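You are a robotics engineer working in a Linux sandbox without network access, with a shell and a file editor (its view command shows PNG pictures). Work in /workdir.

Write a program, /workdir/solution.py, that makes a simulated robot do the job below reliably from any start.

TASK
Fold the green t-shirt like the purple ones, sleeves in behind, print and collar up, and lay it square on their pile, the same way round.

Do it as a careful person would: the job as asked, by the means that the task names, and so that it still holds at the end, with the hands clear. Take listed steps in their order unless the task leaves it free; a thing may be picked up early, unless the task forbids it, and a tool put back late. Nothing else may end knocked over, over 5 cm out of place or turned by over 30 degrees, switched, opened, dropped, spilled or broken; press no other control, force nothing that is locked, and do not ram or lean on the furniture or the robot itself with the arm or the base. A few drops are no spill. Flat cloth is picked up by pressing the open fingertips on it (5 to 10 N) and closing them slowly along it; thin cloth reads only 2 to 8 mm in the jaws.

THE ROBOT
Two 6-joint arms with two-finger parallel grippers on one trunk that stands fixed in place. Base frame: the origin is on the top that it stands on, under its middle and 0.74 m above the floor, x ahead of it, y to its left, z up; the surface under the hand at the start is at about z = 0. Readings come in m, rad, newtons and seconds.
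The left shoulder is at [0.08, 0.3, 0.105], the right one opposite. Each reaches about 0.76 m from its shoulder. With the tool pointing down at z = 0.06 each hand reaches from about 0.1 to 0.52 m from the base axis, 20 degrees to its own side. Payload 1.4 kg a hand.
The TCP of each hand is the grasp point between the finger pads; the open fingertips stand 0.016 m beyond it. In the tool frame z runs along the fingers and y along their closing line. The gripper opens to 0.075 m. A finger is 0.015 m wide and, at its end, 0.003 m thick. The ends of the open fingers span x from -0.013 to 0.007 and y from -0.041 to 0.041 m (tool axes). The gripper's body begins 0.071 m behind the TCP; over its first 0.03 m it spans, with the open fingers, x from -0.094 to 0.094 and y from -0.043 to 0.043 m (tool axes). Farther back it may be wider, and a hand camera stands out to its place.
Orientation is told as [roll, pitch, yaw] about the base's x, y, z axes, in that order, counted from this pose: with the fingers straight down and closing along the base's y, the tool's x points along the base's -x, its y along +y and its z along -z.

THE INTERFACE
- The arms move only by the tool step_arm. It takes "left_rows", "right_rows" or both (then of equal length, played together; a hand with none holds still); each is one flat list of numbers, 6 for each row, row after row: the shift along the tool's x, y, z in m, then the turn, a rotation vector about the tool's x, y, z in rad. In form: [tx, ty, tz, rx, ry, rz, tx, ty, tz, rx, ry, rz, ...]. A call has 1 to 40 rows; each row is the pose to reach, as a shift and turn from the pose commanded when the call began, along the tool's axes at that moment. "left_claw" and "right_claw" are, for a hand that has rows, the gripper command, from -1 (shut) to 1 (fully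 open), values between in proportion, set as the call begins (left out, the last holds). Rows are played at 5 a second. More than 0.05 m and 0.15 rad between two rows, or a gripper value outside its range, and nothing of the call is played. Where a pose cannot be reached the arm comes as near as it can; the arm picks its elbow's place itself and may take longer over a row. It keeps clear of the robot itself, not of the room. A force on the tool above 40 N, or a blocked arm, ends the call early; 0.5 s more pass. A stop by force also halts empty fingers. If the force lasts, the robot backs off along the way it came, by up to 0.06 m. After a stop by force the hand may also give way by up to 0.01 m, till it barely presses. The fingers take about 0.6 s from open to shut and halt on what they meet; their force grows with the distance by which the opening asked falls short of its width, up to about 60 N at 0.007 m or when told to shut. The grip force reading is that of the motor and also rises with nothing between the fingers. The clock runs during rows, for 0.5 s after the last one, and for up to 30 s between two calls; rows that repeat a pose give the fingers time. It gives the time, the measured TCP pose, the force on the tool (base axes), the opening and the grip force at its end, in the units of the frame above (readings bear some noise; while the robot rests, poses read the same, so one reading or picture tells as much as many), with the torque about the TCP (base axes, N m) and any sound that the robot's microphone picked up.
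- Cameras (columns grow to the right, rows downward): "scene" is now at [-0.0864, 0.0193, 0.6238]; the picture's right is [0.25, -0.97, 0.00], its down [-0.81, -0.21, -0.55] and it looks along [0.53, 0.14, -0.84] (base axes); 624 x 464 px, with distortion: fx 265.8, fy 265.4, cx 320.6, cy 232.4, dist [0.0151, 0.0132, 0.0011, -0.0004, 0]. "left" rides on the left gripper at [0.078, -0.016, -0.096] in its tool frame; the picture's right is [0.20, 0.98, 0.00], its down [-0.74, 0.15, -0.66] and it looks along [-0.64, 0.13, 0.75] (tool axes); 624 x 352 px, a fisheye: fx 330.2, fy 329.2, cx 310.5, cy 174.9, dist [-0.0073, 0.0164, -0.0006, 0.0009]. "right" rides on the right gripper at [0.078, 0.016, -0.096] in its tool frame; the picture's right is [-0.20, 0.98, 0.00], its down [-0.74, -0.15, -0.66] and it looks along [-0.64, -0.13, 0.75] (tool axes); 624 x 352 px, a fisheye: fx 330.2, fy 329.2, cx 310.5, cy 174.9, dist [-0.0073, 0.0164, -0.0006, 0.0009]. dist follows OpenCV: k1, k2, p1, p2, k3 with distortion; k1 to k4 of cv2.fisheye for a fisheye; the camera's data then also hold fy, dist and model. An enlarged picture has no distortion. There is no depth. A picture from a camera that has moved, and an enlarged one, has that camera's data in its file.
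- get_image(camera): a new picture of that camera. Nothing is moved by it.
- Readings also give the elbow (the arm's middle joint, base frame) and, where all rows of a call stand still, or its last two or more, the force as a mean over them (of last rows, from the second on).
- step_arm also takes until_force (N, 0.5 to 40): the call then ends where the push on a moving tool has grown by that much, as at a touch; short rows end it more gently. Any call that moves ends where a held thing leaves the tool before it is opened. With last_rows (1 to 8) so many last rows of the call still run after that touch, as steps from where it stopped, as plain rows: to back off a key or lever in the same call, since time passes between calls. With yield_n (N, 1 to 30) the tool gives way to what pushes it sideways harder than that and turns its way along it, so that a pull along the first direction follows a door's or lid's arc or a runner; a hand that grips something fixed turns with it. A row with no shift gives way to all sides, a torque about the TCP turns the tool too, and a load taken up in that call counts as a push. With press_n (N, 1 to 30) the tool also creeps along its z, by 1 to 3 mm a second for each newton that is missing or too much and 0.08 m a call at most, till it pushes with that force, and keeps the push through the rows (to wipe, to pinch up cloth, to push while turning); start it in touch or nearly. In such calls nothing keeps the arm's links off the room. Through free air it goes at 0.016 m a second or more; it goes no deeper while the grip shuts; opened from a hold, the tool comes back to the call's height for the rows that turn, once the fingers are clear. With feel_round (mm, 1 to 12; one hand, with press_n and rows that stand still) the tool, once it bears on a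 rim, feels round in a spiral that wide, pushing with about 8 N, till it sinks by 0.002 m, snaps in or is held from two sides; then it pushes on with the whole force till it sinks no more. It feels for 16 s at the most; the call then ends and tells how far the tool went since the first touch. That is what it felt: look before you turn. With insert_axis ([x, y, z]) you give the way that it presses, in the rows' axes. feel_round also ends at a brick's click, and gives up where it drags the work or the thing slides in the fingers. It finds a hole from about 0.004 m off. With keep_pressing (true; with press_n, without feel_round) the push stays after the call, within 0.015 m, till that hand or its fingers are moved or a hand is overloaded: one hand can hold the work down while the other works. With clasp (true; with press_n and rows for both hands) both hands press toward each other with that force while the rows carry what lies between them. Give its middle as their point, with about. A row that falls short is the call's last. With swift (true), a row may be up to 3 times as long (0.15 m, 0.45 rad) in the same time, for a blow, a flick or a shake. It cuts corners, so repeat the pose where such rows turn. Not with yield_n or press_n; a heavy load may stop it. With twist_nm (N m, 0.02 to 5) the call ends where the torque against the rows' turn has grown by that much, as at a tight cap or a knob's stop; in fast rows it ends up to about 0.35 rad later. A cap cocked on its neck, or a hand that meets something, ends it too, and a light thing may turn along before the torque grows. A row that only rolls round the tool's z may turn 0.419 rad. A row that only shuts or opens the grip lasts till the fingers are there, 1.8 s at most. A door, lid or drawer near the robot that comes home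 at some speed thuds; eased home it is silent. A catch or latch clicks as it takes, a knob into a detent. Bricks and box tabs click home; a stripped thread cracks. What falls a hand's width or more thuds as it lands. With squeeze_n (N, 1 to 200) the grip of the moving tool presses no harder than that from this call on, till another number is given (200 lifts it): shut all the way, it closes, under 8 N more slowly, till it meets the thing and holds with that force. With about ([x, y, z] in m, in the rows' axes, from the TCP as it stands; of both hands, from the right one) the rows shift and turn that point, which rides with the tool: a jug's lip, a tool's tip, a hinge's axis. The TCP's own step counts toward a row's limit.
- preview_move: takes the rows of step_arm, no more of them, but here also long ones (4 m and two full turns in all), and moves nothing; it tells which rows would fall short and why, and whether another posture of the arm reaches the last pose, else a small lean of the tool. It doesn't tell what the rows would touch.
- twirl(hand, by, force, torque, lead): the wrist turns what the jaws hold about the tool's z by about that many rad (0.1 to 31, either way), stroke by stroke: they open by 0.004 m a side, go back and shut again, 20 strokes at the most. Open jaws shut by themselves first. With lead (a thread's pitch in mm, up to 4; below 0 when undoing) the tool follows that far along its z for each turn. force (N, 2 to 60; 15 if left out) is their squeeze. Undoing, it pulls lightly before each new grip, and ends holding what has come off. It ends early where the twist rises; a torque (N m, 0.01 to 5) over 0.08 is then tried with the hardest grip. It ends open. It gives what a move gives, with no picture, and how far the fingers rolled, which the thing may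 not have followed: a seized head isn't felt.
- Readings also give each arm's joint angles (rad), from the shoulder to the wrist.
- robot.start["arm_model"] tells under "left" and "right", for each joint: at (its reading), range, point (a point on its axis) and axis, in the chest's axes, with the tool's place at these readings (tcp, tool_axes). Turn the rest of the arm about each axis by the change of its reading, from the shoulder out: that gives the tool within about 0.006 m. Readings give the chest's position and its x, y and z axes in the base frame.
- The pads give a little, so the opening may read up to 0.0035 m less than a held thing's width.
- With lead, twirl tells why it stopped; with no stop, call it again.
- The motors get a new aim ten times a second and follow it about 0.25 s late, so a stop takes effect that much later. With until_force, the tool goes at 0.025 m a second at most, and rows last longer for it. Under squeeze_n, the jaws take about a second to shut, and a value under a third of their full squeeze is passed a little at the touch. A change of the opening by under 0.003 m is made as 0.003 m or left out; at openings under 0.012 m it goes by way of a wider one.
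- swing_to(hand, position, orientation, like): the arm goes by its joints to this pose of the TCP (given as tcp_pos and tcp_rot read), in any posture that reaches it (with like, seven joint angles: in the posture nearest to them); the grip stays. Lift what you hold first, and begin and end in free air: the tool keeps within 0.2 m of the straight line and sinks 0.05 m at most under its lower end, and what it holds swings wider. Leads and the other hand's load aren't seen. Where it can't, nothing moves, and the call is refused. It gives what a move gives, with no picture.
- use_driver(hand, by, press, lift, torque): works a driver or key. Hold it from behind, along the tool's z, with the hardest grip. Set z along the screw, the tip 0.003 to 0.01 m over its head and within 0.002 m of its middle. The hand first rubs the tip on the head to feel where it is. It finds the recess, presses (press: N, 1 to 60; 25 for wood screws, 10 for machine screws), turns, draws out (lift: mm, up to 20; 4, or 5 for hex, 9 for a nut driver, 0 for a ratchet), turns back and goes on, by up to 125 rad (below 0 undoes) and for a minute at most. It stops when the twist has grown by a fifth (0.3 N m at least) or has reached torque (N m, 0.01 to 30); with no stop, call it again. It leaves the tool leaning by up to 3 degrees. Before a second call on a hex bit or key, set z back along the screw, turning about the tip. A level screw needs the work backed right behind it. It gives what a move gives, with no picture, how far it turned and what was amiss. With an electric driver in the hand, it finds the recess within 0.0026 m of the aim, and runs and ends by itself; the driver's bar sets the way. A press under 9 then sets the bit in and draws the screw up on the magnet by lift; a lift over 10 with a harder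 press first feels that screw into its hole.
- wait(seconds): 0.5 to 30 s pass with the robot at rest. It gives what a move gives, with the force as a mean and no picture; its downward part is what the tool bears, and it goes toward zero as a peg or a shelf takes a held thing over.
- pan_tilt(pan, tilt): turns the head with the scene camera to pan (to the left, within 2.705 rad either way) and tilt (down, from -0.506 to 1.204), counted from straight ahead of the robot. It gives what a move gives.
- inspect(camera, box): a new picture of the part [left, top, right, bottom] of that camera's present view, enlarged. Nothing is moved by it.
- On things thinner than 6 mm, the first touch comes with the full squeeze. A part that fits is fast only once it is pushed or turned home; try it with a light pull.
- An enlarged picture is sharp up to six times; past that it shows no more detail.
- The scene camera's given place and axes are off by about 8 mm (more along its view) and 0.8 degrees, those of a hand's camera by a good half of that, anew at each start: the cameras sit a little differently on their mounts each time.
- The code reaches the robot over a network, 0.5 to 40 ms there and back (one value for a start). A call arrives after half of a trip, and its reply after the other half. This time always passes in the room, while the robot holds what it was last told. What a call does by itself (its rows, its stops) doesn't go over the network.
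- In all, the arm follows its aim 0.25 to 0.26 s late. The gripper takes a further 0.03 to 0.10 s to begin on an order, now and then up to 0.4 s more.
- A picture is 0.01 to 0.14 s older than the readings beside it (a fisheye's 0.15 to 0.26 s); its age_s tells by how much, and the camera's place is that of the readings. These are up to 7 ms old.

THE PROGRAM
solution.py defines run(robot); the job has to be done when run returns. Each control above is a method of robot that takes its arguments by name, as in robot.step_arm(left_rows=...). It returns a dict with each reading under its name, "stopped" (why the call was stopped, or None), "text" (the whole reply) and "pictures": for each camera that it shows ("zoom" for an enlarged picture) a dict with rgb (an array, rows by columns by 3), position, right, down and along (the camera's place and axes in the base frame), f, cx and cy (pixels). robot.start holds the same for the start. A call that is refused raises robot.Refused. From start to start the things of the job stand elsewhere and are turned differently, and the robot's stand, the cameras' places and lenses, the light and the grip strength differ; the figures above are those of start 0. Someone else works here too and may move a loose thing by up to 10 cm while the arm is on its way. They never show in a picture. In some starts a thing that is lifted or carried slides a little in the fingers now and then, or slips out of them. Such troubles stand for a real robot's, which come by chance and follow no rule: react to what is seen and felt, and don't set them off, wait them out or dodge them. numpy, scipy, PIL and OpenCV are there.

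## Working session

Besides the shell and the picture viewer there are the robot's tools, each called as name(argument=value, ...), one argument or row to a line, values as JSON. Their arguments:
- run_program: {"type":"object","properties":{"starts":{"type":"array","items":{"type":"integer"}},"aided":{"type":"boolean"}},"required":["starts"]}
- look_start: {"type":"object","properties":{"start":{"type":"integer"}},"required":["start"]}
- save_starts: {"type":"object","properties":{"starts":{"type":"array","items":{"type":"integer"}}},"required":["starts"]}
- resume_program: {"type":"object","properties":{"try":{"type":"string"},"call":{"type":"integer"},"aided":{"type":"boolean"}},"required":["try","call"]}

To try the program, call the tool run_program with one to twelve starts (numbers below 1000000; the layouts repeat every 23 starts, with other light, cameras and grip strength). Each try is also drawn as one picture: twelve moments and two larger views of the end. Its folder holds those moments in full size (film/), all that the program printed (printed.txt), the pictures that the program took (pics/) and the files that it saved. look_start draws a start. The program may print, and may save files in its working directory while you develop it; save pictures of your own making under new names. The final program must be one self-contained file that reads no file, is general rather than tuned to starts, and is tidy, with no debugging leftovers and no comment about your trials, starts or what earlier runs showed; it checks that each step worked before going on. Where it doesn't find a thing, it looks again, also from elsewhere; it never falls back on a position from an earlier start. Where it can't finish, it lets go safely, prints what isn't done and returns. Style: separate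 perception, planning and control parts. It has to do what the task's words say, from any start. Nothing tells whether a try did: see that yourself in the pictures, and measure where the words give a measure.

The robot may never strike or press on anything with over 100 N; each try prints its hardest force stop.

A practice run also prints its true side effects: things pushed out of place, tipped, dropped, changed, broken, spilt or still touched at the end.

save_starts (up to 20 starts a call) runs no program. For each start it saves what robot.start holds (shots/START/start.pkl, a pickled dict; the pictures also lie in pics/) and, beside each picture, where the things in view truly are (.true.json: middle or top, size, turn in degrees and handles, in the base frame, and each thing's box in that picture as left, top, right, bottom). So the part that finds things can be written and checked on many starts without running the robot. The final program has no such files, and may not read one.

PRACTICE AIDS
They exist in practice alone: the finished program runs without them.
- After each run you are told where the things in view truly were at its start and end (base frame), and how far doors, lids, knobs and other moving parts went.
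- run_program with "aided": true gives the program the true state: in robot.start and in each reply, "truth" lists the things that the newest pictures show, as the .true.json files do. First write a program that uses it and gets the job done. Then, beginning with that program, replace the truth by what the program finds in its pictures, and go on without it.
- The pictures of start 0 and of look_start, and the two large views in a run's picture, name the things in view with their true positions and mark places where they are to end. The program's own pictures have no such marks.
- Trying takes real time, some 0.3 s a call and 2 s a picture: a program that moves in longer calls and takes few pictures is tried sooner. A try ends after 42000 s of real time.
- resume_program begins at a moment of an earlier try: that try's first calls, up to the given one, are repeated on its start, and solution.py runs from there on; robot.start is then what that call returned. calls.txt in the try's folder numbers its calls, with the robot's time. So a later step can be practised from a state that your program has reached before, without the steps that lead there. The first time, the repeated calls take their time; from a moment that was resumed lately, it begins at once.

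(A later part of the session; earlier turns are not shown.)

```bash
cd /workdir; cat dev/src/1_*.py dev/src/2_*.py
```

```text
"""Fold the green t-shirt like the purple ones and lay it square on their pile.

The shirt lies face down. Its hem corners and sleeves are folded in, and its collar half is peeled over onto its hem
half. The packet is turned on the table to face like the pile; both hands lift it by its open end and drape it there,
and one pats it smooth.
"""
import math
import re
from collections import namedtuple
from contextlib import suppress
from functools import partial
from itertools import product

import cv2
import numpy as np
from scipy.optimize import least_squares
from scipy.spatial import cKDTree
from scipy.spatial.transform import Rotation
LOG = open("log.txt", "w", buffering=1)  #D
def log(*a): print(*a, file=LOG)  #D
def mm(x): return np.round(np.asarray(x) * 1000).astype(int).tolist()  #D

# ---------------------------------------------------------------------------------------------------- geometry

SIDES = ("left", "right")
SIGN = {"left": 1, "right": -1}
RIGHT_ANGLE = math.pi / 2
UP = np.array([0.0, 0.0, 1.0])
DOWN = np.diag([-1.0, 1.0, -1.0])  # the tool's axes with the fingers straight down
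TIP = np.array([-0.003, 0.0, 0.016])  # the fingertips in the tool frame
rad = math.radians


class Trouble(Exception):
    """A move or a look went wrong; the step may be tried again."""


class NotDone(Exception):
    """A step can't be finished."""


def unit(angle):
    return np.array([math.cos(angle), math.sin(angle), 0.0])


def azimuth(vector):
    return math.atan2(vector[1], vector[0])


def wrap(angle):
    return (angle + math.pi) % (2 * math.pi) - math.pi


def rot(vector):
    return cv2.Rodrigues(np.asarray(vector, float))[0]


def rotvec(R):
    return Rotation.from_matrix(R).as_rotvec()


def pose(point, yaw, tilt=0.0, toward=0.0):
    """A hand's pose: the fingertips' place, the yaw, and how far the fingers lean toward x and y."""
    return np.r_[point, yaw, tilt * unit(toward)[:2]]


def shifted(p, by):
    return np.r_[p[:3] + by, p[3:]]


def tool_axes(p):
    return rot([p[5], -p[4], 0]) @ rot(p[3] * UP) @ DOWN


def to_pose(point, R, near_yaw):
    p = pose(point, near_yaw, math.acos(np.clip(-R[2, 2], -1, 1)), azimuth(R[:, 2]))
    p[3] -= azimuth(tool_axes(p).T @ R[:, 0])
    return p


def tip_drop(R, gap):
    """How far the lowest corner of the fingertips lies below their middle."""
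    return np.abs(R[2, :2]) @ [0.01, gap / 2]


class Frame:
    """A place on the table: u runs away from the collar, v to the left of that."""

    def __init__(self, origin, yaw):
        self.o, self.yaw = np.r_[origin[:2], 0.0], yaw
        self.u, self.v = unit(yaw), unit(yaw + RIGHT_ANGLE)

    def at(self, u, v, z=0.0):
        return self.o + u * self.u + v * self.v + z * UP

    def moved(self, u, v):
        return Frame(self.at(u, v), self.yaw)

    def local(self, points):
        d = np.asarray(points, float)[..., :2] - self.o[:2]
        return np.stack([d @ self.u[:2], d @ self.v[:2]], -1)


class Chain:
    """The kinematics of one arm, up to the fingertips."""
    LEAST_ELBOW = 0.5

    def __init__(self, model, chest):
        self.live = [i for i, a in enumerate(model["axis"]) if np.linalg.norm(a) > 0.5]
        self.at, self.range, self.axis, self.point = (
            np.array([model[key][i] for i in self.live], float) for key in ("at", "range", "axis", "point"))
        self.axis /= np.linalg.norm(self.axis, axis=1)[:, None]
        self.point += chest
        self.tool = Rotation.from_matrix(np.array(model["tool_axes"]).T).as_matrix()
        self.tip = np.array(model["tcp"]) + chest + self.tool @ TIP
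        self.error = np.zeros(9)  # of the six joints' readings, and of the arm's place

    def forward(self, q, error=None):
        """The fingertips' place, the tool's axes, and how each joint shifts and turns them."""
        error = self.error if error is None else error
        R, t = np.eye(3), error[6:]
        axes, points = [], []
        for a, p, d in zip(self.axis, self.point, q + error[:6] - self.at):
            axes.append(R @ a)
            points.append(R @ p + t)
            turn = rot(a * d)
            t = t + R @ (p - turn @ p)
            R = R @ turn
        tip = R @ self.tip + t
        return tip, R @ self.tool, np.cross(axes, tip - np.array(points)), np.array(axes)

    def tcp(self, q):
        """The pose that the robot itself takes its tool to have."""
        p, R = self.forward(q, np.zeros(9))[:2]
        return p - R @ TIP, R

    def bearing(self, point):
        return azimuth(point[:3] - self.point[0])

    def radius(self, point):
        return np.linalg.norm(point[:2] - self.point[0, :2])

    def place(self, bearing, radius, z):
        return np.r_[(self.point[0] + radius * unit(bearing))[:2], z]

    def rough_yaw(self, q):
        return q[[0, 5]] @ self.axis[[0, 5], 2]

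    def nearest(self, goal, q=None):
        """Joint angles for a pose, its place before its turn, and the distance and angle by which they miss it."""
        if q is None:
            q = self.at.copy()
            q[[0, 5]] = np.diff([0, self.bearing(goal), goal[3]]) * self.axis[[0, 5], 2]
        lo, hi = self.range[:, 0] + 0.06, self.range[:, 1] - 0.06
        lo[2] = self.LEAST_ELBOW
        q, wanted = np.clip(q, lo, hi), tool_axes(goal)
        for _ in range(60):
            p, R, shifts, turns = self.forward(q)
            off, turned = goal[:3] - p, rotvec(wanted @ R.T)
            J = np.vstack([shifts.T, 0.02 * turns.T])
            while True:
                dq = np.linalg.solve(J.T @ J + 2e-5 * np.eye(6), J.T @ np.r_[off, 0.02 * turned])
                stuck = ((q <= lo) & (dq < 0)) | ((q >= hi) & (dq > 0))
                if not stuck.any():
                    break
                J[:, stuck] = 0
            step = np.abs(dq).max()
            if step < 3e-4:
                break
            q = np.clip(q + dq * min(1, 0.3 / step), lo, hi)
        return q, np.linalg.norm(off), np.linalg.norm(turned)


# -------------------------------------------------------------------------------------------------- perception

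# Half the outline of the flat shirt as (u, v), from the middle of its neck round to the hem's corner.
HALF_SHIRT = np.array([(0.0, 0.0), (-0.003, 0.03), (-0.016, 0.057), (-0.004, 0.075), (0.031, 0.165), (0.099, 0.279),
                       (0.112, 0.281), (0.204, 0.223), (0.188, 0.1825), (0.484, 0.1825)])
SHIRT_LENGTH, SHIRT_HALF = HALF_SHIRT[-1]
PRINT_TO_NECK = 0.155
FOLD_LINE = 0.097  # from the shirt's middle to where a side is folded over
CLOTH = 0.003  # the height of flat cloth
PILE_TOP = 0.042
GREEN = np.array([0.25, 0.443, 0.307])  # the shares of red, green and blue in the shirt's colour
NOTHING_TO_MEASURE = (ValueError, IndexError)  # what numpy raises where a picture shows none of the cloth asked for


def axes_of(pic):
    return np.c_[pic["right"], pic["down"], pic["along"]]


def placed(pic, position, axes):
    return dict(pic, position=position, right=axes[:, 0], down=axes[:, 1], along=axes[:, 2])


def fisheye_gain(pic, angle):
    return 1 + sum(k * angle ** (2 * i + 2) for i, k in enumerate(pic["dist"]))


def project(pic, points):
    d = points - np.asarray(pic["position"])
    depth = np.maximum(d @ pic["along"], 1e-3)
    x, y = d @ pic["right"] / depth, d @ pic["down"] / depth
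    if pic.get("model") == "fisheye":
        r = np.hypot(x, y) + 1e-9
        s = np.arctan(r) * fisheye_gain(pic, np.arctan(r)) / r
        x, y = x * s, y * s
    elif pic.get("dist") is not None:
        k1, k2, p1, p2, k3 = pic["dist"]
        r2 = np.minimum(x * x + y * y, 4.0)
        s = 1 + k1 * r2 + k2 * r2 ** 2 + k3 * r2 ** 3
        x, y = x * s + 2 * p1 * x * y + p2 * (r2 + 2 * x * x), y * s + p1 * (r2 + 2 * y * y) + 2 * p2 * x * y
    return np.stack([pic["cx"] + pic["f"] * x, pic["cy"] + pic.get("fy", pic["f"]) * y], -1)


def morph(mask, operation, size):
    return cv2.morphologyEx(mask.astype(np.uint8), operation, np.ones((size, size), np.uint8)) > 0


def colour_masks(rgb):
    """Where a picture is green and purple, once the camera's colour cast is taken out."""
    greenest = rgb[rgb[..., 1] > 0.38 * (rgb.sum(axis=2) + 15)]
    if len(greenest) > 300:
        colour = np.median(greenest, axis=0)
        rgb = rgb * GREEN * colour.sum() / colour
    r, g, b = np.moveaxis(rgb, -1, 0) / (rgb.sum(axis=2) + 15)
    return {"green": morph((g - r > 0.07) & (g - b > 0.05), cv2.MORPH_OPEN, 3),
            "purple": morph((b - g > 0.075) & (r - g > 0.01), cv2.MORPH_OPEN, 3)}


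def smoothed(pic):
    return cv2.GaussianBlur(np.asarray(pic["rgb"], np.float32), (0, 0), 0.7)


def sample(pic, points):
    """The colours that a picture shows at a grid of points."""
    px = project(pic, points).astype(np.float32)
    return cv2.remap(smoothed(pic), px[..., 0], px[..., 1], cv2.INTER_LINEAR)


def edge_rays(pic):
    """Rays, in a fisheye's or an undistorted camera's axes, to the green cloth's edge where no dark finger hides it."""
    rgb = smoothed(pic)
    green, light = colour_masks(rgb)["green"], rgb.sum(axis=2)
    if not green.any():
        raise Trouble("the green shirt is not in view")
    hidden = morph(morph((light < 0.75 * np.median(light[green])) & ~green, cv2.MORPH_OPEN, 5), cv2.MORPH_DILATE, 15)
    hidden = np.pad(hidden[3:-3, 3:-3], 3, constant_values=True)
    px = np.vstack(cv2.findContours(green.astype(np.uint8), cv2.RETR_EXTERNAL, cv2.CHAIN_APPROX_NONE)[0])[:, 0]
    xy = (px[~hidden[px[:, 1], px[:, 0]]][::8] - (pic["cx"], pic["cy"])) / (pic["f"], pic.get("fy", pic["f"]))
    r = np.linalg.norm(xy, axis=1, keepdims=True) + 1e-9
    angle = np.arctan(r)
    for _ in range(6 * (pic.get("model") == "fisheye")):
        angle = r / fisheye_gain(pic, angle)
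    return np.c_[xy / r * np.sin(angle), np.cos(angle)]


def largest(mask):
    """The contour of a mask's largest piece."""
    found = cv2.findContours(mask.astype(np.uint8), cv2.RETR_EXTERNAL, cv2.CHAIN_APPROX_NONE)[0]
    contour = max(found, key=cv2.contourArea, default=[])
    if len(contour) < 40:
        raise Trouble("the cloth is not in view")
    return contour


class TopView:
    """A picture laid out on a level plane, as seen from above."""

    def __init__(self, pic, area, z=CLOTH, cell=0.0015):
        self.cell = cell
        self.xy = np.stack(np.meshgrid(*(np.arange(*ends, cell) for ends in area), indexing="ij"), -1)
        self.rgb = sample(pic, np.dstack([self.xy, np.full(self.xy.shape[:2], z)]))
        self.masks = colour_masks(self.rgb)
        self.green = self.xy[self.masks["green"]]

    def outline(self, mask):
        columns, rows = largest(mask)[:, 0].T
        return self.xy[rows, columns]

    def garment(self, colour):
        """Masks of the largest piece of a colour together with its print, and of the print alone."""
        mask = self.masks[colour]
        hull = cv2.fillConvexPoly(np.zeros(mask.shape, np.uint8), cv2.convexHull(largest(mask)), 1) > 0
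        pale = self.rgb.min(axis=2)
        ground = np.median(pale[mask & hull])
        white = hull & (pale > ground + max(45, 0.55 * (np.percentile(pale[hull], 99) - ground)))
        white = morph(white & ~mask, cv2.MORPH_OPEN, 5)
        return hull & (mask | morph(white, cv2.MORPH_DILATE, 49)), white

    def tip(self, around, toward, radius=0.06):
        """The point, a little inside the green cloth near a place, that lies farthest toward an azimuth."""
        depth = cv2.distanceTransform(self.masks["green"].astype(np.uint8), cv2.DIST_L2, 5) * self.cell
        points = self.xy[(depth > 0.004) & (np.linalg.norm(self.xy - around[:2], axis=2) < radius)]
        if len(points) > 50:
            reach = points @ unit(toward)[:2]
            tip = points[reach > reach.max() - 0.002].mean(axis=0)
            if np.linalg.norm(tip - around[:2]) < radius - 0.005:
                return np.r_[tip, 0.0]
        raise Trouble("the cloth's corner doesn't show")

    def corner(self, around, yaw, sign, inward):
        """The place on the near end of green cloth, which runs along an azimuth, at a distance from its left (sign 1) or right side."""
        cloth = Shape(self.green, Frame(around, yaw))
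        v = sign * (cloth.side(0.04, sign) - inward)
        return cloth.at(-cloth.end(v, -1), v)


class Shape(Frame):
    """An outline together with the frame in which it is measured."""

    def __init__(self, outline, frame):
        super().__init__(frame.o, frame.yaw)
        self.outline, self.uv = outline, frame.local(outline)

    def side(self, u, sign):
        """How far the outline reaches to the left (sign 1) or right (-1) at u."""
        return self.reach(sign * self.uv[:, 1], self.uv[:, 0] - u)

    def end(self, v, sign):
        """How far the outline reaches along u (sign 1) or against it (-1) at v."""
        return self.reach(sign * self.uv[:, 0], self.uv[:, 1] - v)

    def middle(self, u):
        return (self.side(u, 1) - self.side(u, -1)) / 2

    def part(self, u):
        """The frame that lies midway between the sides at u, and runs along them there."""
        us = np.linspace(-0.07, 0.07, 8)
        slope, offset = np.polyfit(us, [self.middle(u + du) for du in us], 1)
        return Frame(self.at(u, offset), self.yaw + math.atan(slope))

    @staticmethod
    def reach(along, across):
        near = np.abs(across) < 0.005
        if not near.any():
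            raise Trouble("the shirt has not the shape that it should have")
        return along[near].max()


class Box(Shape):
    """A folded shirt: the rectangle that fits it, with u toward the end that its print lies nearest to."""

    def __init__(self, outline, logo):
        centre, size, angle = cv2.minAreaRect((outline * 1000).astype(np.float32))
        quarters = round((azimuth(logo * 1000 - centre) - rad(angle)) / RIGHT_ANGLE)
        guess = np.r_[np.r_[centre, np.roll(size, quarters)] / 1000, rad(angle) + quarters * RIGHT_ANGLE]

        def misfit(x):
            return (np.abs(Frame(x, x[4]).local(outline)) - x[2:4] / 2).max(axis=1)

        x = least_squares(misfit, guess, loss="soft_l1", f_scale=0.003).x
        super().__init__(outline, Frame(x, wrap(x[4])))
        self.length, self.width = self.size = x[2:4]
        self.sticks_out, self.logo = self.beyond(outline).max(), self.local(logo)

    def beyond(self, points):
        return (np.abs(self.local(points)) - self.size / 2).max(axis=1)

    def corners(self):
        return np.array([self.at(*self.size * (a, b) / 2) for a in (-1, 1) for b in (-1, 1)])


def shirt_outline(folded=(), step=0.0005):
    """Points along the flat shirt's outline; a side is named once with its hem's corner folded in, twice with its sleeve too."""
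    hem = (SHIRT_LENGTH, FOLD_LINE)
    stages = HALF_SHIRT, np.vstack([HALF_SHIRT[:-1], hem]), np.vstack([HALF_SHIRT[:4], (0.008, FOLD_LINE), hem])
    left, right = (stages[folded.count(s)] for s in SIDES)
    polygon = np.vstack([left, right[:0:-1] * [1, -1]])
    return np.vstack([np.linspace(a, b, max(1, int(np.linalg.norm(b - a) / step)), endpoint=False)
                      for a, b in zip(polygon, np.roll(polygon, -1, 0))])


def fit_shirt(outline, folded=()):
    """The flat shirt's frame, and the share of an outline's points that fit it."""
    tree, seen = cKDTree(shirt_outline(folded)), outline[::2]

    def frame(x):
        return Frame(x, wrap(x[2])).moved(*-tree.data.mean(axis=0))

    def misfit(x):
        return tree.query(frame(x).local(seen))[0]

    x = min((np.r_[seen.mean(axis=0), rad(yaw)] for yaw in range(0, 360, 3)), key=lambda guess: misfit(guess).mean())
    for scale in (0.02, 0.005):
        x = least_squares(misfit, x, loss="cauchy", f_scale=scale).x
    return frame(x), np.mean(misfit(x) < 0.015)


def fit_strip(outline, rough_yaw):
    """The shirt with its sleeves folded in: its frame starts at the neck and runs midway between its sides."""
    rough = Frame(outline.mean(axis=0), rough_yaw).moved(-SHIRT_LENGTH / 2, 0)
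    shape = Shape(outline, rough)
    us = np.arange(0.035, SHIRT_LENGTH / 2, 0.02) - shape.end(0, -1)
    slope, offset = np.polyfit(us, [shape.middle(u) for u in us], 1)
    axis = Frame(rough.at(0, offset), rough.yaw + math.atan(slope))
    u, v = axis.local(outline).T
    peak_u, peak_v = HALF_SHIRT[2]
    peaks = [u[np.abs(v - sign * peak_v) < 0.03].min() for sign in (1, -1)]
    return Shape(outline, axis.moved(np.mean(peaks) - peak_u, 0))


def find_hem(view, strip):
    """The middle of a strip's hem, which may have slid along it and be partly hidden."""
    u, v = strip.local(view.green).T
    ends = sorted(u[np.abs(v - across) < 0.005].max(initial=0) for across in np.linspace(-0.08, 0.08, 9))
    return strip.moved(np.clip(ends[-3], SHIRT_LENGTH - 0.02, SHIRT_LENGTH + 0.02), strip.middle(SHIRT_LENGTH - 0.04))


class ShirtGauge:
    """The flat shirt as a pattern by which cameras are calibrated."""

    def __init__(self):
        self.tree = cKDTree(shirt_outline())
        along = np.roll(self.tree.data, -1, 0) - self.tree.data
        self.normals = along[:, ::-1] * [1, -1] / np.linalg.norm(along, axis=1)[:, None]

    def misfit(self, frame, rays, position, axes):
        """By how many of their standard errors a camera's rays miss the edge of the shirt that lies in a frame."""
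        rays = rays @ axes.T
        drop = np.maximum(-rays[:, 2], 0.05)
        distance = (position[2] - CLOTH) / drop
        uv = frame.local(position + rays * distance[:, None])
        miss, index = self.tree.query(uv)
        normals = self.normals[index]
        glance = np.hypot(1, np.sum(normals * frame.local(frame.o + rays), axis=1) / drop)
        outward = np.sign(np.sum((uv - self.tree.data[index]) * normals, axis=1))
        return outward * miss / np.hypot(0.001, 0.003 * distance * glance)


def calibrate(misfit, spread):
    """The errors, of known spreads, that best explain a set of measurements of which some are wrong."""
    def residuals(x, scale):
        r = misfit(x * spread)
        return np.r_[0.2 * scale * np.sign(r) * np.sqrt(np.log1p((r / scale) ** 2)), x]

    x = np.zeros(len(spread))
    for scale in (20.0, 5.0, 1.5):
        x = least_squares(residuals, x, args=(scale,), max_nfev=12).x
    log("CAL", mm(x * spread), "%.2f" % np.median(np.abs(misfit(x * spread))))  #D
    if np.median(np.abs(misfit(x * spread))) > 1.8:
        raise Trouble("the views of the green shirt don't agree")
    return x * spread


class HeadCamera:
    """The scene camera, with the error of its mount worked out from the shirt's shape."""
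    TABLE = ((-0.05, 0.8), (-0.85, 0.85))
    SPREAD = np.r_[0.008, 0.008, 0.012, [0.012] * 3, 0.05, 0.05, 0.1]  # of its place and turn, and of the shirt's

    def __init__(self, robot, pan):
        self.robot, self.error = robot, np.zeros(6)
        robot.pan_tilt(pan=pan, tilt=1.0)
        self.whole = robot.get_image(camera="scene")["pictures"]["scene"]
        view = TopView(self.whole, self.TABLE, cell=0.003)
        cloth = np.vstack([view.outline(mask) for mask in view.masks.values()])
        self.area = np.c_[cloth.min(axis=0) - 0.1, cloth.max(axis=0) + 0.1]

    def picture(self):
        """An enlarged picture of the work area, with the camera's data corrected."""
        px = project(self.whole, np.array([[x, y, 0] for x in self.area[0] for y in self.area[1]]))
        px = np.clip(px, 0, np.array(self.whole["rgb"].shape[1::-1]) - 1)
        reply = self.robot.inspect(camera="scene", box=[int(v) for v in np.r_[px.min(axis=0), px.max(axis=0)]])
        looked(reply)  #D
        pic = reply["pictures"]["zoom"]
        return placed(pic, pic["position"] + self.error[:3], rot(self.error[3:]) @ axes_of(pic))

    def learn(self, gauge, frame):
        pic = self.picture()
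        rays = edge_rays(pic)
        self.error = calibrate(lambda x: gauge.misfit(Frame(frame.at(*x[6:8]), frame.yaw + x[8]), rays,
                                                      pic["position"] + x[:3], rot(x[3:6]) @ axes_of(pic)), self.SPREAD)[:6]
        log("EYE", self.error.round(5).tolist())  #D

    def view(self, z=CLOTH):
        return TopView(self.picture(), self.area, z)

    def footprint(self, colour, low, high):
        """The outline of a garment whose sides stand between two heights, and the middle of its print, if it shows."""
        pic = self.picture()
        lower, upper = (TopView(pic, self.area, z) for z in (low, high))
        mask, white = upper.garment(colour)
        logo = np.median(upper.xy[white], axis=0) if white.sum() * upper.cell ** 2 > 0.0008 else None
        return lower.outline(lower.garment(colour)[0] & mask), logo

    def box(self, colour, low, high):
        outline, logo = self.footprint(colour, low, high)
        if logo is None:
            raise Trouble(f"the {colour} shirt's print doesn't show")
        box = Box(outline, logo)
        log("BOX", colour, mm(box.o[:2]), "yaw %.1f" % math.degrees(box.yaw), mm(box.size), "out", mm(box.sticks_out), "logo", mm(box.logo))  #D
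        return box


class HandCamera:
    """A hand's camera; its views of the fingertips and of the flat shirt give its own errors and those of its arm."""
    # of the joints' readings, of the fingertips' place at the start, and of the camera's place and turn
    SPREAD = np.r_[0.02, 0.005, 0.005, [0.06] * 3, 0.012, 0.012, 0.004, [0.005] * 3, [0.008] * 3]

    def __init__(self, robot, arm):
        self.robot, self.arm = robot, arm
        pic = robot.start["pictures"][arm.side]
        self.place, self.axes, self.error = (pic["position"] - arm.pos) @ arm.R, arm.R.T @ axes_of(pic), np.zeros(6)

    def riding(self, tip, R, error):
        """The camera's place and axes for a pose of the hand."""
        return tip + R @ (self.place + error[:3]), R @ self.axes @ rot(error[3:])

    def picture(self):
        arm = self.arm
        pic = self.robot.get_image(camera=arm.side)["pictures"][arm.side]
        log("WRIST", where(), arm.side)  #D
        return dict(placed(pic, *self.riding(arm.pos, arm.R, self.error)), q=arm.q, gap=arm.gap)

    def too_low(self):
        """Whether the hand leans so far that its camera sees the table edge-on."""
        return self.riding(self.arm.pos, self.arm.R, self.error)[0][2] < 0.05

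    def view(self, height):
        """The cloth round the fingertips, on the plane at a height above them."""
        arm = self.arm
        area = np.c_[arm.pos[:2] - 0.09, arm.pos[:2] + 0.09]
        return TopView(self.picture(), area, arm.pos[2] - tip_drop(arm.R, arm.gap) + height, cell=0.001)

    def pixels(self, pic, points, error):
        """Where a picture shows points that ride with the hand."""
        return project(placed(pic, *self.riding(np.zeros(3), np.eye(3), error)), points)

    def fingertips(self, pics):
        """The fingertips in the hand's axes and as pixels: what is darker in one of two pictures with different openings."""
        light = [cv2.GaussianBlur(np.log(np.sum(pic["rgb"], axis=2) + 20.0), (0, 0), 1.0) for pic in pics]
        change = light[1] - light[0] - np.median(light[1] - light[0])
        found = []
        for pic, darker in zip(pics, (change, -change)):
            for sign in (-1, 1):
                tip = np.array([0.01, sign * (pic["gap"] / 2 + 0.0015), 0.0])
                x, y = self.pixels(pic, tip, np.zeros(6)).astype(int) - (36, 40)
                patch = darker[y:y + 90, x:x + 72]
                with suppress(Trouble):
                    finger = largest(patch > max(0.15, 0.45 * np.percentile(patch, 97)))[:, 0]
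                    top = finger[:, 1].min()
                    found.append(np.r_[tip, x + finger[finger[:, 1] <= top + 3, 0].mean(), y + top])
        return np.split(np.reshape(found, (-1, 5)), [3], axis=1)

    def learn(self, gauge, frame, finger_pics, shirt_pics):
        chain, (tips, px) = self.arm.chain, self.fingertips(finger_pics)
        views = [(pic["q"], edge_rays(pic)) for pic in shirt_pics]

        def arm_error(x):
            return np.r_[x[:6], x[6:9] + chain.tip - chain.forward(chain.at, np.r_[x[:6], 0, 0, 0])[0]]

        def misfit(x):
            error = arm_error(x)
            edges = [gauge.misfit(frame, rays, *self.riding(*chain.forward(q, error)[:2], x[9:])) for q, rays in views]
            return np.concatenate(edges + [(self.pixels(finger_pics[0], tips, x[9:]) - px).ravel() / 2] * 10)

        x = calibrate(misfit, self.SPREAD)
        chain.error, self.error = arm_error(x), x[9:]
```

```bash
cd /workdir; cat dev/src/3_*.py dev/src/4_*.py
```

```text
# ---------------------------------------------------------------------------------------------------- planning

PARK = {"left": pose([0.30, 0.50, 0.16], 0.7, 0.25, 0.7), "right": pose([0.33, -0.38, 0.12], -0.25, 0.2, -0.25)}
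ASIDE = {s: pose([0.0, sign * 0.74, 0.1], sign * 1.2) for s, sign in SIGN.items()}
OFF_THE_PILE = pose([0.22, 0.58, 0.18], 0.3, 0.25, 1.0)
TAUT = 0.005  # by how much each of two hands pulls the cloth between them
HAND = np.array([(x, sign * y, z) for x, y, z in ((0.094, 0.03, -0.09), (0, 0.043, -0.071), (-0.094, 0.043, -0.071))
                 for sign in (1, -1)]) - TIP  # the corners of the hand's body, from the fingertips

# A flap is folded over a crease that meets the hem at FOLD_LINE and leans outward from there. It is pinched a little
# aside of its corner, which lies at (u, v) and points toward an angle, and it is let go at a height above the table.
# For each side: how far it is first lifted, how much cloth the roll of its fold takes, and its pull toward the hem.
Flap = namedtuple("Flap", "name lean u v toward aside tilt height sides")
FLAPS = (Flap("hem corner", lean=rad(15), u=0.478, v=0.177, toward=rad(45), aside=-0.011, tilt=0.25, height=0.009,
              sides={"left": (0.015, 0.001, 0.003), "right": (0.038, 0.014, 0.012)}),
         Flap("sleeve", lean=0.0, u=0.106, v=0.275, toward=rad(104), aside=0.004, tilt=-0.05, height=0.008,
              sides={"left": (0.0, 0.013, -0.02), "right": (0.0, 0.013, -0.014)}))


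def viewpoints(shirt, chain):
    """Poses of very different turns, within an arm's reach, from which its camera sees the flat shirt's edge."""
    sign = np.sign(shirt.local(chain.point[0])[1])
    for u, v, z, yaw, tilt, toward in ((0.13, 0.3, 0.16, -45, 0.1, -45), (0.11, -0.02, 0.1, 10, 0.0, 0),
                                       (0.13, 0.08, 0.08, -90, 0.15, -60), (0.21, 0.15, 0.2, -90, 0.3, 90),
                                       (0.39, 0.07, 0.08, -150, 0.3, -30), (0.31, 0.2, 0.24, -90, 0.5, 0)):
        p = pose(shirt.at(u, sign * v, z), shirt.yaw + sign * rad(yaw), tilt, shirt.yaw + sign * rad(toward))
        while chain.radius(p) > (0.51 if chain.nearest(p)[2] < 0.3 else 0.38):
            p = shifted(p, -0.01 * unit(chain.bearing(p)))
        yield p


class Grasp:
    """A pinch at a corner: the inner finger presses on the cloth, and the outer one sweeps the edge up against it.

    find(view, near) gives the corner's place; the inner finger stands inset from that, and the outer one a span
    farther toward the azimuth out.
    """

    def __init__(self, find, corner, inset, out, span, thickness):
        self.find, self.corner, self.inset = find, corner, inset
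        self.out, self.span, self.thickness = out, span, thickness
        self.direction, self.turn = unit(out), np.zeros(3)

    def at(self, height=0.0):
        """The hand's pose with its lowest fingertip at a height."""
        p = np.r_[self.corner + self.inset + self.direction * self.span / 2, self.turn]
        return shifted(p, (height + tip_drop(tool_axes(p), self.span)) * UP)

    def miss(self, point):
        """How far a point is off the grasp; across the closing line that matters less."""
        return np.linalg.norm(Frame(self.at(), azimuth(self.direction)).local(point) * [1.0, 0.45])


def hand_clearance(p, pile):
    points = p[:3] + HAND @ tool_axes(p).T
    return (points[:, 2] - np.where(pile.beyond(points) < 0.022, PILE_TOP + CLOTH, 0.0)).min()


def off_the_foot(chain, path):
    """A path's poses, leant where need be so that the hand's camera keeps off the foot of its own arm."""
    def room(p):
        return chain.radius(p[:3] + tool_axes(p) @ HAND[:2].mean(axis=0))

    for p in path:
        while room(p) < min(0.095, room(path[0])) and np.linalg.norm(p[4:]) < 0.6:
            p = np.r_[p[:4], p[4:] - 0.02 * unit(chain.bearing(p))[:2]]
        yield p


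def orient(arm, grasp, near_yaw, near_tilt, pile, least_tilt=-0.64, flip=0.0):
    """Give a grasp the turn of the hand, nearest to a wished one, with which the arm gets there with room to spare."""
    chain, outward = arm.chain, unit(arm.chain.bearing(grasp.corner))
    square = near_yaw + wrap(2 * (grasp.out + RIGHT_ANGLE - near_yaw)) / 2
    options = product(np.arange(-4, 5) * 0.13, np.arange(least_tilt, 0.85, 0.08), (0.018, 0.008, 0.0))
    for skew, tilt, room in sorted(options, key=lambda o: 2 * abs(o[0]) + abs(o[1] - near_tilt) - 5 * math.sqrt(o[2])):
        yaw, grasp.direction = square + skew, unit(grasp.out + skew)
        outer_finger_lower = rot(0.06 * np.cross(UP, grasp.direction))
        grasp.turn = to_pose(grasp.corner, outer_finger_lower @ tool_axes(pose(grasp.corner, yaw + flip, tilt, yaw)), yaw + flip)[3:]
        if hand_clearance(grasp.at(), pile) < 0.008:
            continue
        q, _, turned = chain.nearest(shifted(grasp.at(), 0.008 * outward))
        if turned > 0.02 or q[2] < chain.LEAST_ELBOW + 0.1:
            continue
        way = [chain.nearest(shifted(grasp.at(h), -room * unit(0.0)), q)[0] for h in (0.07, 0.03, 0.0)]
        if arm.reaches([*np.linspace(arm.sent, way[0], 4)[1:-1], *way, arm.pushing(way[-1], 6)]):
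            log("orient", arm.side, mm(grasp.at()[:3]), "yaw %.0f skew %.2f tilt %.2f" % (math.degrees(yaw), skew, tilt))  #D
            return grasp
    raise Trouble(f"the {arm.side} hand doesn't reach the cloth")


def arch(start, end, height, soft=0.012):
    """Poses that carry an edge over a fold line and set it down straight."""
    t = np.linspace(0, math.pi, 2 * max(6, int(30 * np.linalg.norm((end - start)[:3]))) + 1)[1:]
    c, s = np.cos(t), np.abs(np.sin(t))
    pointed = (np.abs(c) ** 1.4 + s ** 1.4) ** (-1 / 1.4)
    over = np.outer((1 - pointed * c) / 2, (end - start)[:3] + soft * UP) + np.outer((height - soft / 2) * pointed * s, UP)
    points = np.vstack([start[:3] + over, np.linspace(end[:3] + soft * UP, end[:3], 4)])
    return list(np.c_[points, np.linspace(start[3:], end[3:], len(points) + 1)[1:]])


class FlapFold:
    """How one flap of the flat shirt is pinched and carried over."""

    def __init__(self, shirt, flap, side):
        self.shirt, self.flap, self.sign = shirt, flap, SIGN[side]
        self.lift, roll, self.pull = flap.sides[side]
        self.crease = Frame(shirt.at(SHIRT_LENGTH, self.sign * (FOLD_LINE + roll)), shirt.yaw - self.sign * flap.lean)
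        self.corner, self.outward = shirt.at(flap.u, self.sign * flap.v), self.sign * self.crease.v

    def grasp(self, view, attempt):
        find = partial(TopView.tip, toward=self.shirt.yaw + self.sign * self.flap.toward)
        inset = self.flap.aside * self.crease.u - (0.026 + 0.006 * attempt) * self.outward
        return Grasp(find, find(view, self.corner - 0.04 * self.outward, radius=0.11), inset,
                     azimuth(self.outward), 0.035 + 0.003 * attempt, 0.002)

    def path(self, start, seen_corner, underlay):
        """From a pose that holds the corner to its mirror image, which lies on cloth of a thickness."""
        u, v = self.crease.local(self.corner + start[:3] - seen_corner)
        end = self.crease.at(u + self.pull, -v, start[2] + self.flap.height + underlay)
        end += np.clip(seen_corner - self.corner, -0.012, 0.012)
        rise = list(np.linspace(start, shifted(start, self.lift * (UP - 0.1 * self.outward)), 3)[1:])
        return rise + arch(rise[-1], pose(end, self.crease.yaw, self.flap.tilt + 0.05, self.shirt.yaw), 0.95 * abs(v))

    def done(self, outline):
        u = self.crease.local(self.corner)[0]
        return Shape(outline, self.crease).side(min(u, -0.05), self.sign) < 0.03


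def turning_place(pile):
    """The place nearest to the middle between the arms at which a packet has room to turn beside the pile."""
    place = np.array([0.33, 0.0, 0.0])
    while pile.beyond([place])[0] < 0.195:
        place += (0.0007, -math.copysign(0.002, pile.o[1] + 0.05), 0.0)
    return place


def turning(p, centre, to, angle):
    """Poses that turn a hand about an upright axis while that axis moves to another place."""
    n = max(1, math.ceil(abs(angle) / 0.11), math.ceil(np.linalg.norm(to - centre) / 0.01))
    path = []
    for t in np.arange(1, n + 1) / n:
        R = rot(angle * t * UP)
        path.append(np.r_[centre + (to - centre) * t + R @ (p[:3] - centre), p[3] + angle * t, R[:2, :2] @ p[4:]])
    return path


def pats(packet, z):
    """Poses that press a packet along both sides, from its collar to its fold."""
    return [pose(packet.at(u, v * (-1) ** row, z), packet.yaw, 0.1, packet.yaw)
            for row, u in enumerate((-0.075, -0.02, 0.035, 0.095)) for v in (0.065, -0.065)]


def alongside(pile, strip, chain):
    """The place for a strip next to the pile, with its collar clear of an arm's foot."""
    u, v = pile.local(strip.o)
    place = pile.moved(u, math.copysign(0.235, v))
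    while chain.radius(place.o) < 0.1:
        place = place.moved(0.002, 0)
    return place


class HalfFold:
    """How both hands pinch the strip's shoulders, peel them up and lay them on its hem."""
    FIRST_TWIST, LAST_TWIST, HEIGHT = rad(145), rad(35), 0.105

    def __init__(self, strip, arms):
        self.strip, self.arms = strip, arms
        self.flips = {}  # half a turn for a hand whose wrist doesn't twist that far
        for s, sign in SIGN.items():
            turn = strip.yaw - sign * self.FIRST_TWIST - arms[s].chain.bearing(strip.at(0.03, sign * 0.08))
            self.flips[s] = -math.copysign(math.pi, turn) if abs(turn) > rad(135) else 0.0

    def hands(self, frame, half, u, z, twist, tilt, inward):
        """Both hands across a frame, each the mirror image of the other: twisted and leaning toward the middle."""
        return {s: pose(frame.at(u, sign * half, z), frame.yaw - sign * twist + self.flips[s],
                        tilt, frame.yaw - sign * inward) for s, sign in SIGN.items()}

    def ready(self):
        return self.hands(self.strip, 0.13, 0.17, 0.1, rad(110), 0.5, rad(110))

    def grasp(self, side, view, pile, attempt):
        strip, sign = self.strip, SIGN[side]
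        yaw = strip.yaw - sign * self.FIRST_TWIST
        out = yaw - sign * RIGHT_ANGLE
        find, bite = partial(TopView.tip, toward=out), 0.029 + 0.003 * attempt
        grasp = Grasp(find, find(view, strip.at(0.01, sign * FOLD_LINE)), -bite * unit(out), out, 0.046, 0.006)
        return orient(self.arms[side], grasp, yaw, 0.56, pile, least_tilt=0.4, flip=self.flips[side])

    def peel(self, v, half):
        keys = ((0.04, 0.035, rad(135), 0.56, rad(140)), (0.075, 0.07, rad(100), 0.52, rad(125)),
                (0.13, self.HEIGHT, rad(65), 0.45, rad(115)), (0.25, self.HEIGHT, self.LAST_TWIST, 0.45, rad(95)))
        return [self.hands(self.strip.moved(0, v), half + TAUT, *key) for key in keys]

    def lay(self, hem, held, v, half):
        """For hands that took the strip at (held, v), twice half apart."""
        frame, end = hem.moved(0, v / 2 - 0.004), -0.02 - held / 2
        keys = ((-0.13, self.HEIGHT, 0.45, 1.2), (end - 0.02, 0.07, 0.5, 0.9),
                (end + 0.01, 0.045, 0.5, 0.8), (end, 0.024, 0.5, 0.8))
        return [self.hands(frame, half + TAUT, u, z, self.LAST_TWIST, *lean) for u, z, *lean in keys]

    def sweeps(self):
        return {s: 0.025 * unit(self.strip.yaw + sign * (RIGHT_ANGLE - self.LAST_TWIST)) for s, sign in SIGN.items()}


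def pitched(frame, side, point, pitch, splay, twist=RIGHT_ANGLE):
    """A hand that closes along a frame's u, leans toward the other hand by splay and along u by pitch."""
    yaw = frame.yaw - SIGN[side] * twist
    return to_pose(point, rot(-pitch * frame.v) @ tool_axes(pose(point, yaw, splay, yaw)), yaw)


class Load:
    """The folded shirt as both hands hold it by its open end."""
    PITCH = 0.12  # of the fingers as they take it

    def __init__(self, right_chain, packet, u, v, half):
        self.right_chain, self.u, self.v, self.half = right_chain, u, v, half + TAUT
        self.length = packet.length / 2 - u
        self.slant = 0.065  # how much more cloth hangs from the right hand, as a share of the hands' distance

    def hands(self, frame, u, z, left, right):
        """The hands' poses that hold it square across a frame, drawn back as far as the right arm's reach asks."""
        rise = np.clip((z - PILE_TOP - 0.02) / (self.length - 0.05), 0.0, 1.0)
        stagger = self.slant * self.half * (rise * UP - math.sqrt(1 - rise ** 2) * frame.u)
        for back in np.arange(0.0, 0.12, 0.003):
            v = self.v - 0.25 * back
            p = pitched(frame, "right", frame.at(u - back, v - self.half, z) + stagger, *right)
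            if self.right_chain.nearest(p)[1] < 0.0015:
                point = frame.at(u - max(0.0, back - 0.02), v + self.half, z) - stagger
                return {"left": pitched(frame, "left", point, *left), "right": p}
        raise NotDone("the right hand doesn't reach the pile")

# ----------------------------------------------------------------------------------------------------- control

class Arm:
    """One arm's readings, and joint aims that allow for its soft and sticky joints."""
    PLAY = np.array([0.007, 0.02, 0.017, 0.019, 0.015, 0.013])  # the angles by which friction holds the joints back
    STIFFNESS = np.array([80.0, 80.0, 80.0, 10.0, 10.0, 10.0])

    def __init__(self, robot, side):
        self.robot, self.side = robot, side
        self.chain = Chain(robot.start["arm_model"][side], np.array(robot.start["chest position"]))
        self.read(robot.start)
        self.sent = self.q

    def read(self, reply):
        self.q = np.array(reply[self.side + "_joint angles"])[self.chain.live]
        self.pos, self.R = self.chain.forward(self.q)[:2]
        self.pose = to_pose(self.pos, self.R, self.chain.rough_yaw(self.q))
        self.gap, self.force = reply[self.side + "_finger_gap"], reply[self.side + "_ft_force"]

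    def rows(self, aims):
        p0, R0 = self.chain.tcp(self.sent)
        return [float(v) for p, R in map(self.chain.tcp, aims) for v in np.r_[R0.T @ (p - p0), rotvec(R0.T @ R)]]

    def reaches(self, aims):
        return "fall short" not in self.robot.preview_move(**{self.side + "_rows": self.rows(aims)})["text"]

    def joints(self, path):
        qs = [self.q]
        for goal in path:
            qs.append(self.chain.nearest(goal, qs[-1])[0])
        return qs[1:]

    def halfway(self, goal):
        """The pose midway to a goal, on an arc round the arm's foot."""
        bearing, radius, *rest = np.mean([np.r_[self.chain.bearing(p), self.chain.radius(p), p[2:]] for p in (self.pose, goal)], axis=0)
        return np.r_[self.chain.place(bearing, radius, rest[0]), rest[1:]]

    def pushing(self, q, force):
        """The joint aim that makes the fingertips push down with a force from a posture."""
        give = self.chain.forward(q)[2] @ (-force * UP) / self.STIFFNESS
        return q + give + np.clip(3 * give, -self.PLAY, self.PLAY)

    def aims(self, wanted, push=0.0, hold=2):
        """Joint aims that lead the wanted angles by the joints' friction, and may end in a downward push."""
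        lead = np.clip(self.sent - self.q, -self.PLAY, self.PLAY)
        aims = []
        for before, q in zip([self.q] + wanted, wanted):
            lead = np.clip(lead + 5 * (q - before), -self.PLAY, self.PLAY)
            aims.append(q + lead)
        if push:
            aims += [self.pushing(wanted[-1], push)] * hold
        return [np.clip(q, self.chain.range[:, 0] + 0.025, self.chain.range[:, 1] - 0.025) for q in aims]

    def swing(self, goal):
        """Go to a pose by the joints; after that the commanded pose is known again."""
        q = self.chain.nearest(goal)[0]
        p, R = self.chain.tcp(q)
        like = np.zeros(7)
        like[self.chain.live] = q
        reply = self.robot.swing_to(hand=self.side, position=p.tolist(), like=like.tolist(),
                                    orientation=Rotation.from_matrix(R @ DOWN).as_euler("xyz").tolist())
        self.read(reply)
        self.sent = self.q if reply["stopped"] else q


class Rig:
    """Moves of one hand or of both in step."""
    ROW_TIME = 0.2
    WIDEST, SHUT, EMPTY = 0.075, 0.012, 0.0005  # openings
    TOUCH = 11.0  # the upward force beyond which a sinking hand has met the table

    def __init__(self, robot):
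        self.robot = robot
        self.arms, self.parks = {s: Arm(robot, s) for s in SIDES}, dict(PARK)

    def play(self, aims, gap=None, **options):
        """Send joint aims as rows, split where a step would be too long."""
        rows = {s: [self.arms[s].sent] for s in aims}
        for goals in zip(*aims.values()):
            parts = 1
            for s, q in zip(aims, goals):
                (p0, R0), (p1, R1) = map(self.arms[s].chain.tcp, (rows[s][-1], q))
                parts = max(parts, np.linalg.norm(p1 - p0) / 0.047, np.linalg.norm(rotvec(R0.T @ R1)) / 0.14)
            for s, q in zip(aims, goals):
                rows[s] += list(np.linspace(rows[s][-1], q, math.ceil(parts) + 1)[1:])
        for first in range(1, max(map(len, rows.values())), 40):
            for s, qs in rows.items():
                options[s + "_rows"] = self.arms[s].rows(qs[first:first + 40])
                if gap is not None:
                    options[s + "_claw"] = 2 * min(gap / self.WIDEST, 1.0) - 1
            reply = self.robot.step_arm(**options)
            short = max(map(float, re.findall(r"short by ([0-9.]+) m", reply["text"])), default=0.0)
            failure = reply["stopped"] or (short > 0.006 and "a hand fell short of its place")
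            for s, arm in self.arms.items():
                arm.read(reply)
                if s in rows:
                    arm.sent = arm.q if failure else rows[s][first:first + 40][-1]
            played(self, reply, aims)  #D
            if failure:
                raise Trouble(failure)

    def follow(self, paths, **options):
        """Take the hands along paths, and see that those which carry cloth arrive."""
        self.play({s: self.arms[s].aims(self.arms[s].joints(path)) for s, path in paths.items()}, **options)
        dev = max([np.linalg.norm(self.arms[s].pos - path[-1][:3]) for s, path in paths.items() if self.arms[s].gap < self.SHUT], default=0)  #D
        if dev > 0.024: log("DEV", where(), mm(dev))  #D
        for _ in range(4):
            late = [s for s, path in paths.items()
                    if self.arms[s].gap < self.SHUT and np.linalg.norm(self.arms[s].pos - path[-1][:3]) > 0.045]
            if not late:
                return
            log("LATE", late)  #D
            self.play({s: [self.arms[s].sent] * 3 for s in late})
        raise Trouble("a hand is held back")

    def move(self, *keys, speed=0.22, **options):
        """Straight lines through keys, each of which gives a pose for the same hands."""
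        paths = {s: [self.arms[s].pose] for s in keys[0]}
        for key in keys:
            change = np.array([key[s] - path[-1] for s, path in paths.items()])
            n = max(1, np.linalg.norm(change[:, :3], axis=1).max() / (speed * self.ROW_TIME),
                    np.linalg.norm(change[:, 3:], axis=1).max() / 0.13)
            for s, path in paths.items():
                path += list(np.linspace(path[-1], key[s], math.ceil(n) + 1)[1:])
        self.follow({s: path[1:] for s, path in paths.items()}, **options)

    def rest(self, seconds=0.5):
        reply = self.robot.wait(seconds=seconds)
        for arm in self.arms.values():
            arm.read(reply)

    def raised(self, sides, height):
        return {s: shifted(self.arms[s].pose, height * UP) for s in sides}

    def travel(self, poses, *further, **options):
        self.move({s: self.arms[s].halfway(p) for s, p in poses.items()}, poses, *further, **options)

    def park(self, sides=SIDES):
        self.travel({s: self.parks[s] for s in sides})

    def stow(self, side):
        self.arms[side].swing(self.parks[side])

    def approach(self, poses, gap):
        self.travel(*({s: shifted(p, height * UP) for s, p in poses.items()} for height in (0.085, 0.045)),
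                    gap=gap, squeeze_n=200)

    def land(self, poses, force):
        """Lower the hands by steps until they touch, then press."""
        sides = list(poses)
        for height, speed in ((0.022, 0.07), (0.008, 0.028), (-0.001, 0.025)):
            self.move({s: shifted(poses[s], height * UP) for s in sides}, speed=speed)
            sides = [s for s in sides if self.arms[s].force[2] < self.TOUCH]
            if not sides:
                break
        self.play({s: self.arms[s].aims([self.arms[s].q], force) for s in poses})

    def shut(self, grasps, force, stages):
        """Close the pressing fingers while the hands move so that the inner fingers stay where they stand."""
        begin = {s: self.arms[s].pos for s in grasps}
        for share in np.arange(1, stages + 1) / stages:
            aims = {}
            for s, g in grasps.items():
                point = begin[s] - g.direction * (share * g.span / 2 + 0.004 * (stages - 1))
                aims[s] = self.arms[s].aims(self.arms[s].joints([np.r_[point, g.turn]]), force, 4)[1:]
            self.play(aims, gap=(1 - share) * g.span, squeeze_n=60)
        log("PINCH", where(), [self.arms[s].gap for s in grasps], "moved", [mm((begin[s] - self.arms[s].pos) @ g.direction) for s, g in grasps.items()])  #D
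        self.check_held(grasps)

    def check_held(self, sides):
        if any(self.arms[s].gap < self.EMPTY for s in sides):
            raise Trouble("the fingers are empty")

    def release(self, sweeps):
        """Open the fingers and sweep them out of the cloth before they rise."""
        def swept(share, height):
            return {s: shifted(self.arms[s].pose, share * way + height * UP) for s, way in sweeps.items()}

        self.move(swept(0.4, 0.0), gap=0.026, squeeze_n=200)
        self.move(swept(0.7, 0.003), swept(1.0, 0.03), swept(1.0, 0.08), speed=0.12)

    def slide(self, poses, centre, to, angle, gap=0.02):
        """Press the fingertips on the cloth, and turn and shift it on the table."""
        self.approach(poses, gap)
        self.land({s: shifted(p, 0.005 * UP) for s, p in poses.items()}, 3.0)
        self.follow({s: turning(shifted(p, (self.arms[s].pos[2] - 0.006) * UP), centre, to, angle)
                     for s, p in poses.items()})
        self.move(self.raised(poses, 0.07), speed=0.12)

    def stroke(self, side, start, end):
        self.approach({side: start}, 0.06)
        self.move({side: start}, {side: end}, {side: shifted(end, 0.08 * UP)}, speed=0.12)

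    def pat(self, side, poses):
        for p in poses:
            above = {side: shifted(p, 0.055 * UP)}
            self.move(above, gap=0.04)
            self.move({side: p}, speed=0.07)
            self.move(above, speed=0.12)

    def withdraw(self):
        """After a failure: set down what is held, let go, and take the hands out of the way."""
        def set_down():
            held = {s: np.r_[a.pos[:2], min(a.pos[2], PILE_TOP + 0.02), a.pose[3:]]
                    for s, a in self.arms.items() if a.gap < self.SHUT}
            if held:
                self.move(held, speed=0.1)

        def let_go():
            self.play({s: [a.sent] * 2 for s, a in self.arms.items()}, gap=0.035, squeeze_n=200)

        def rise():
            self.move({s: np.r_[a.pos[:2], max(a.pos[2], 0.13), a.pose[3:]] for s, a in self.arms.items()}, speed=0.12)

        for action in (set_down, let_go, rise, *(partial(self.stow, s) for s in SIDES[::-1])):
            with suppress(Trouble, self.robot.Refused):
                action()
```

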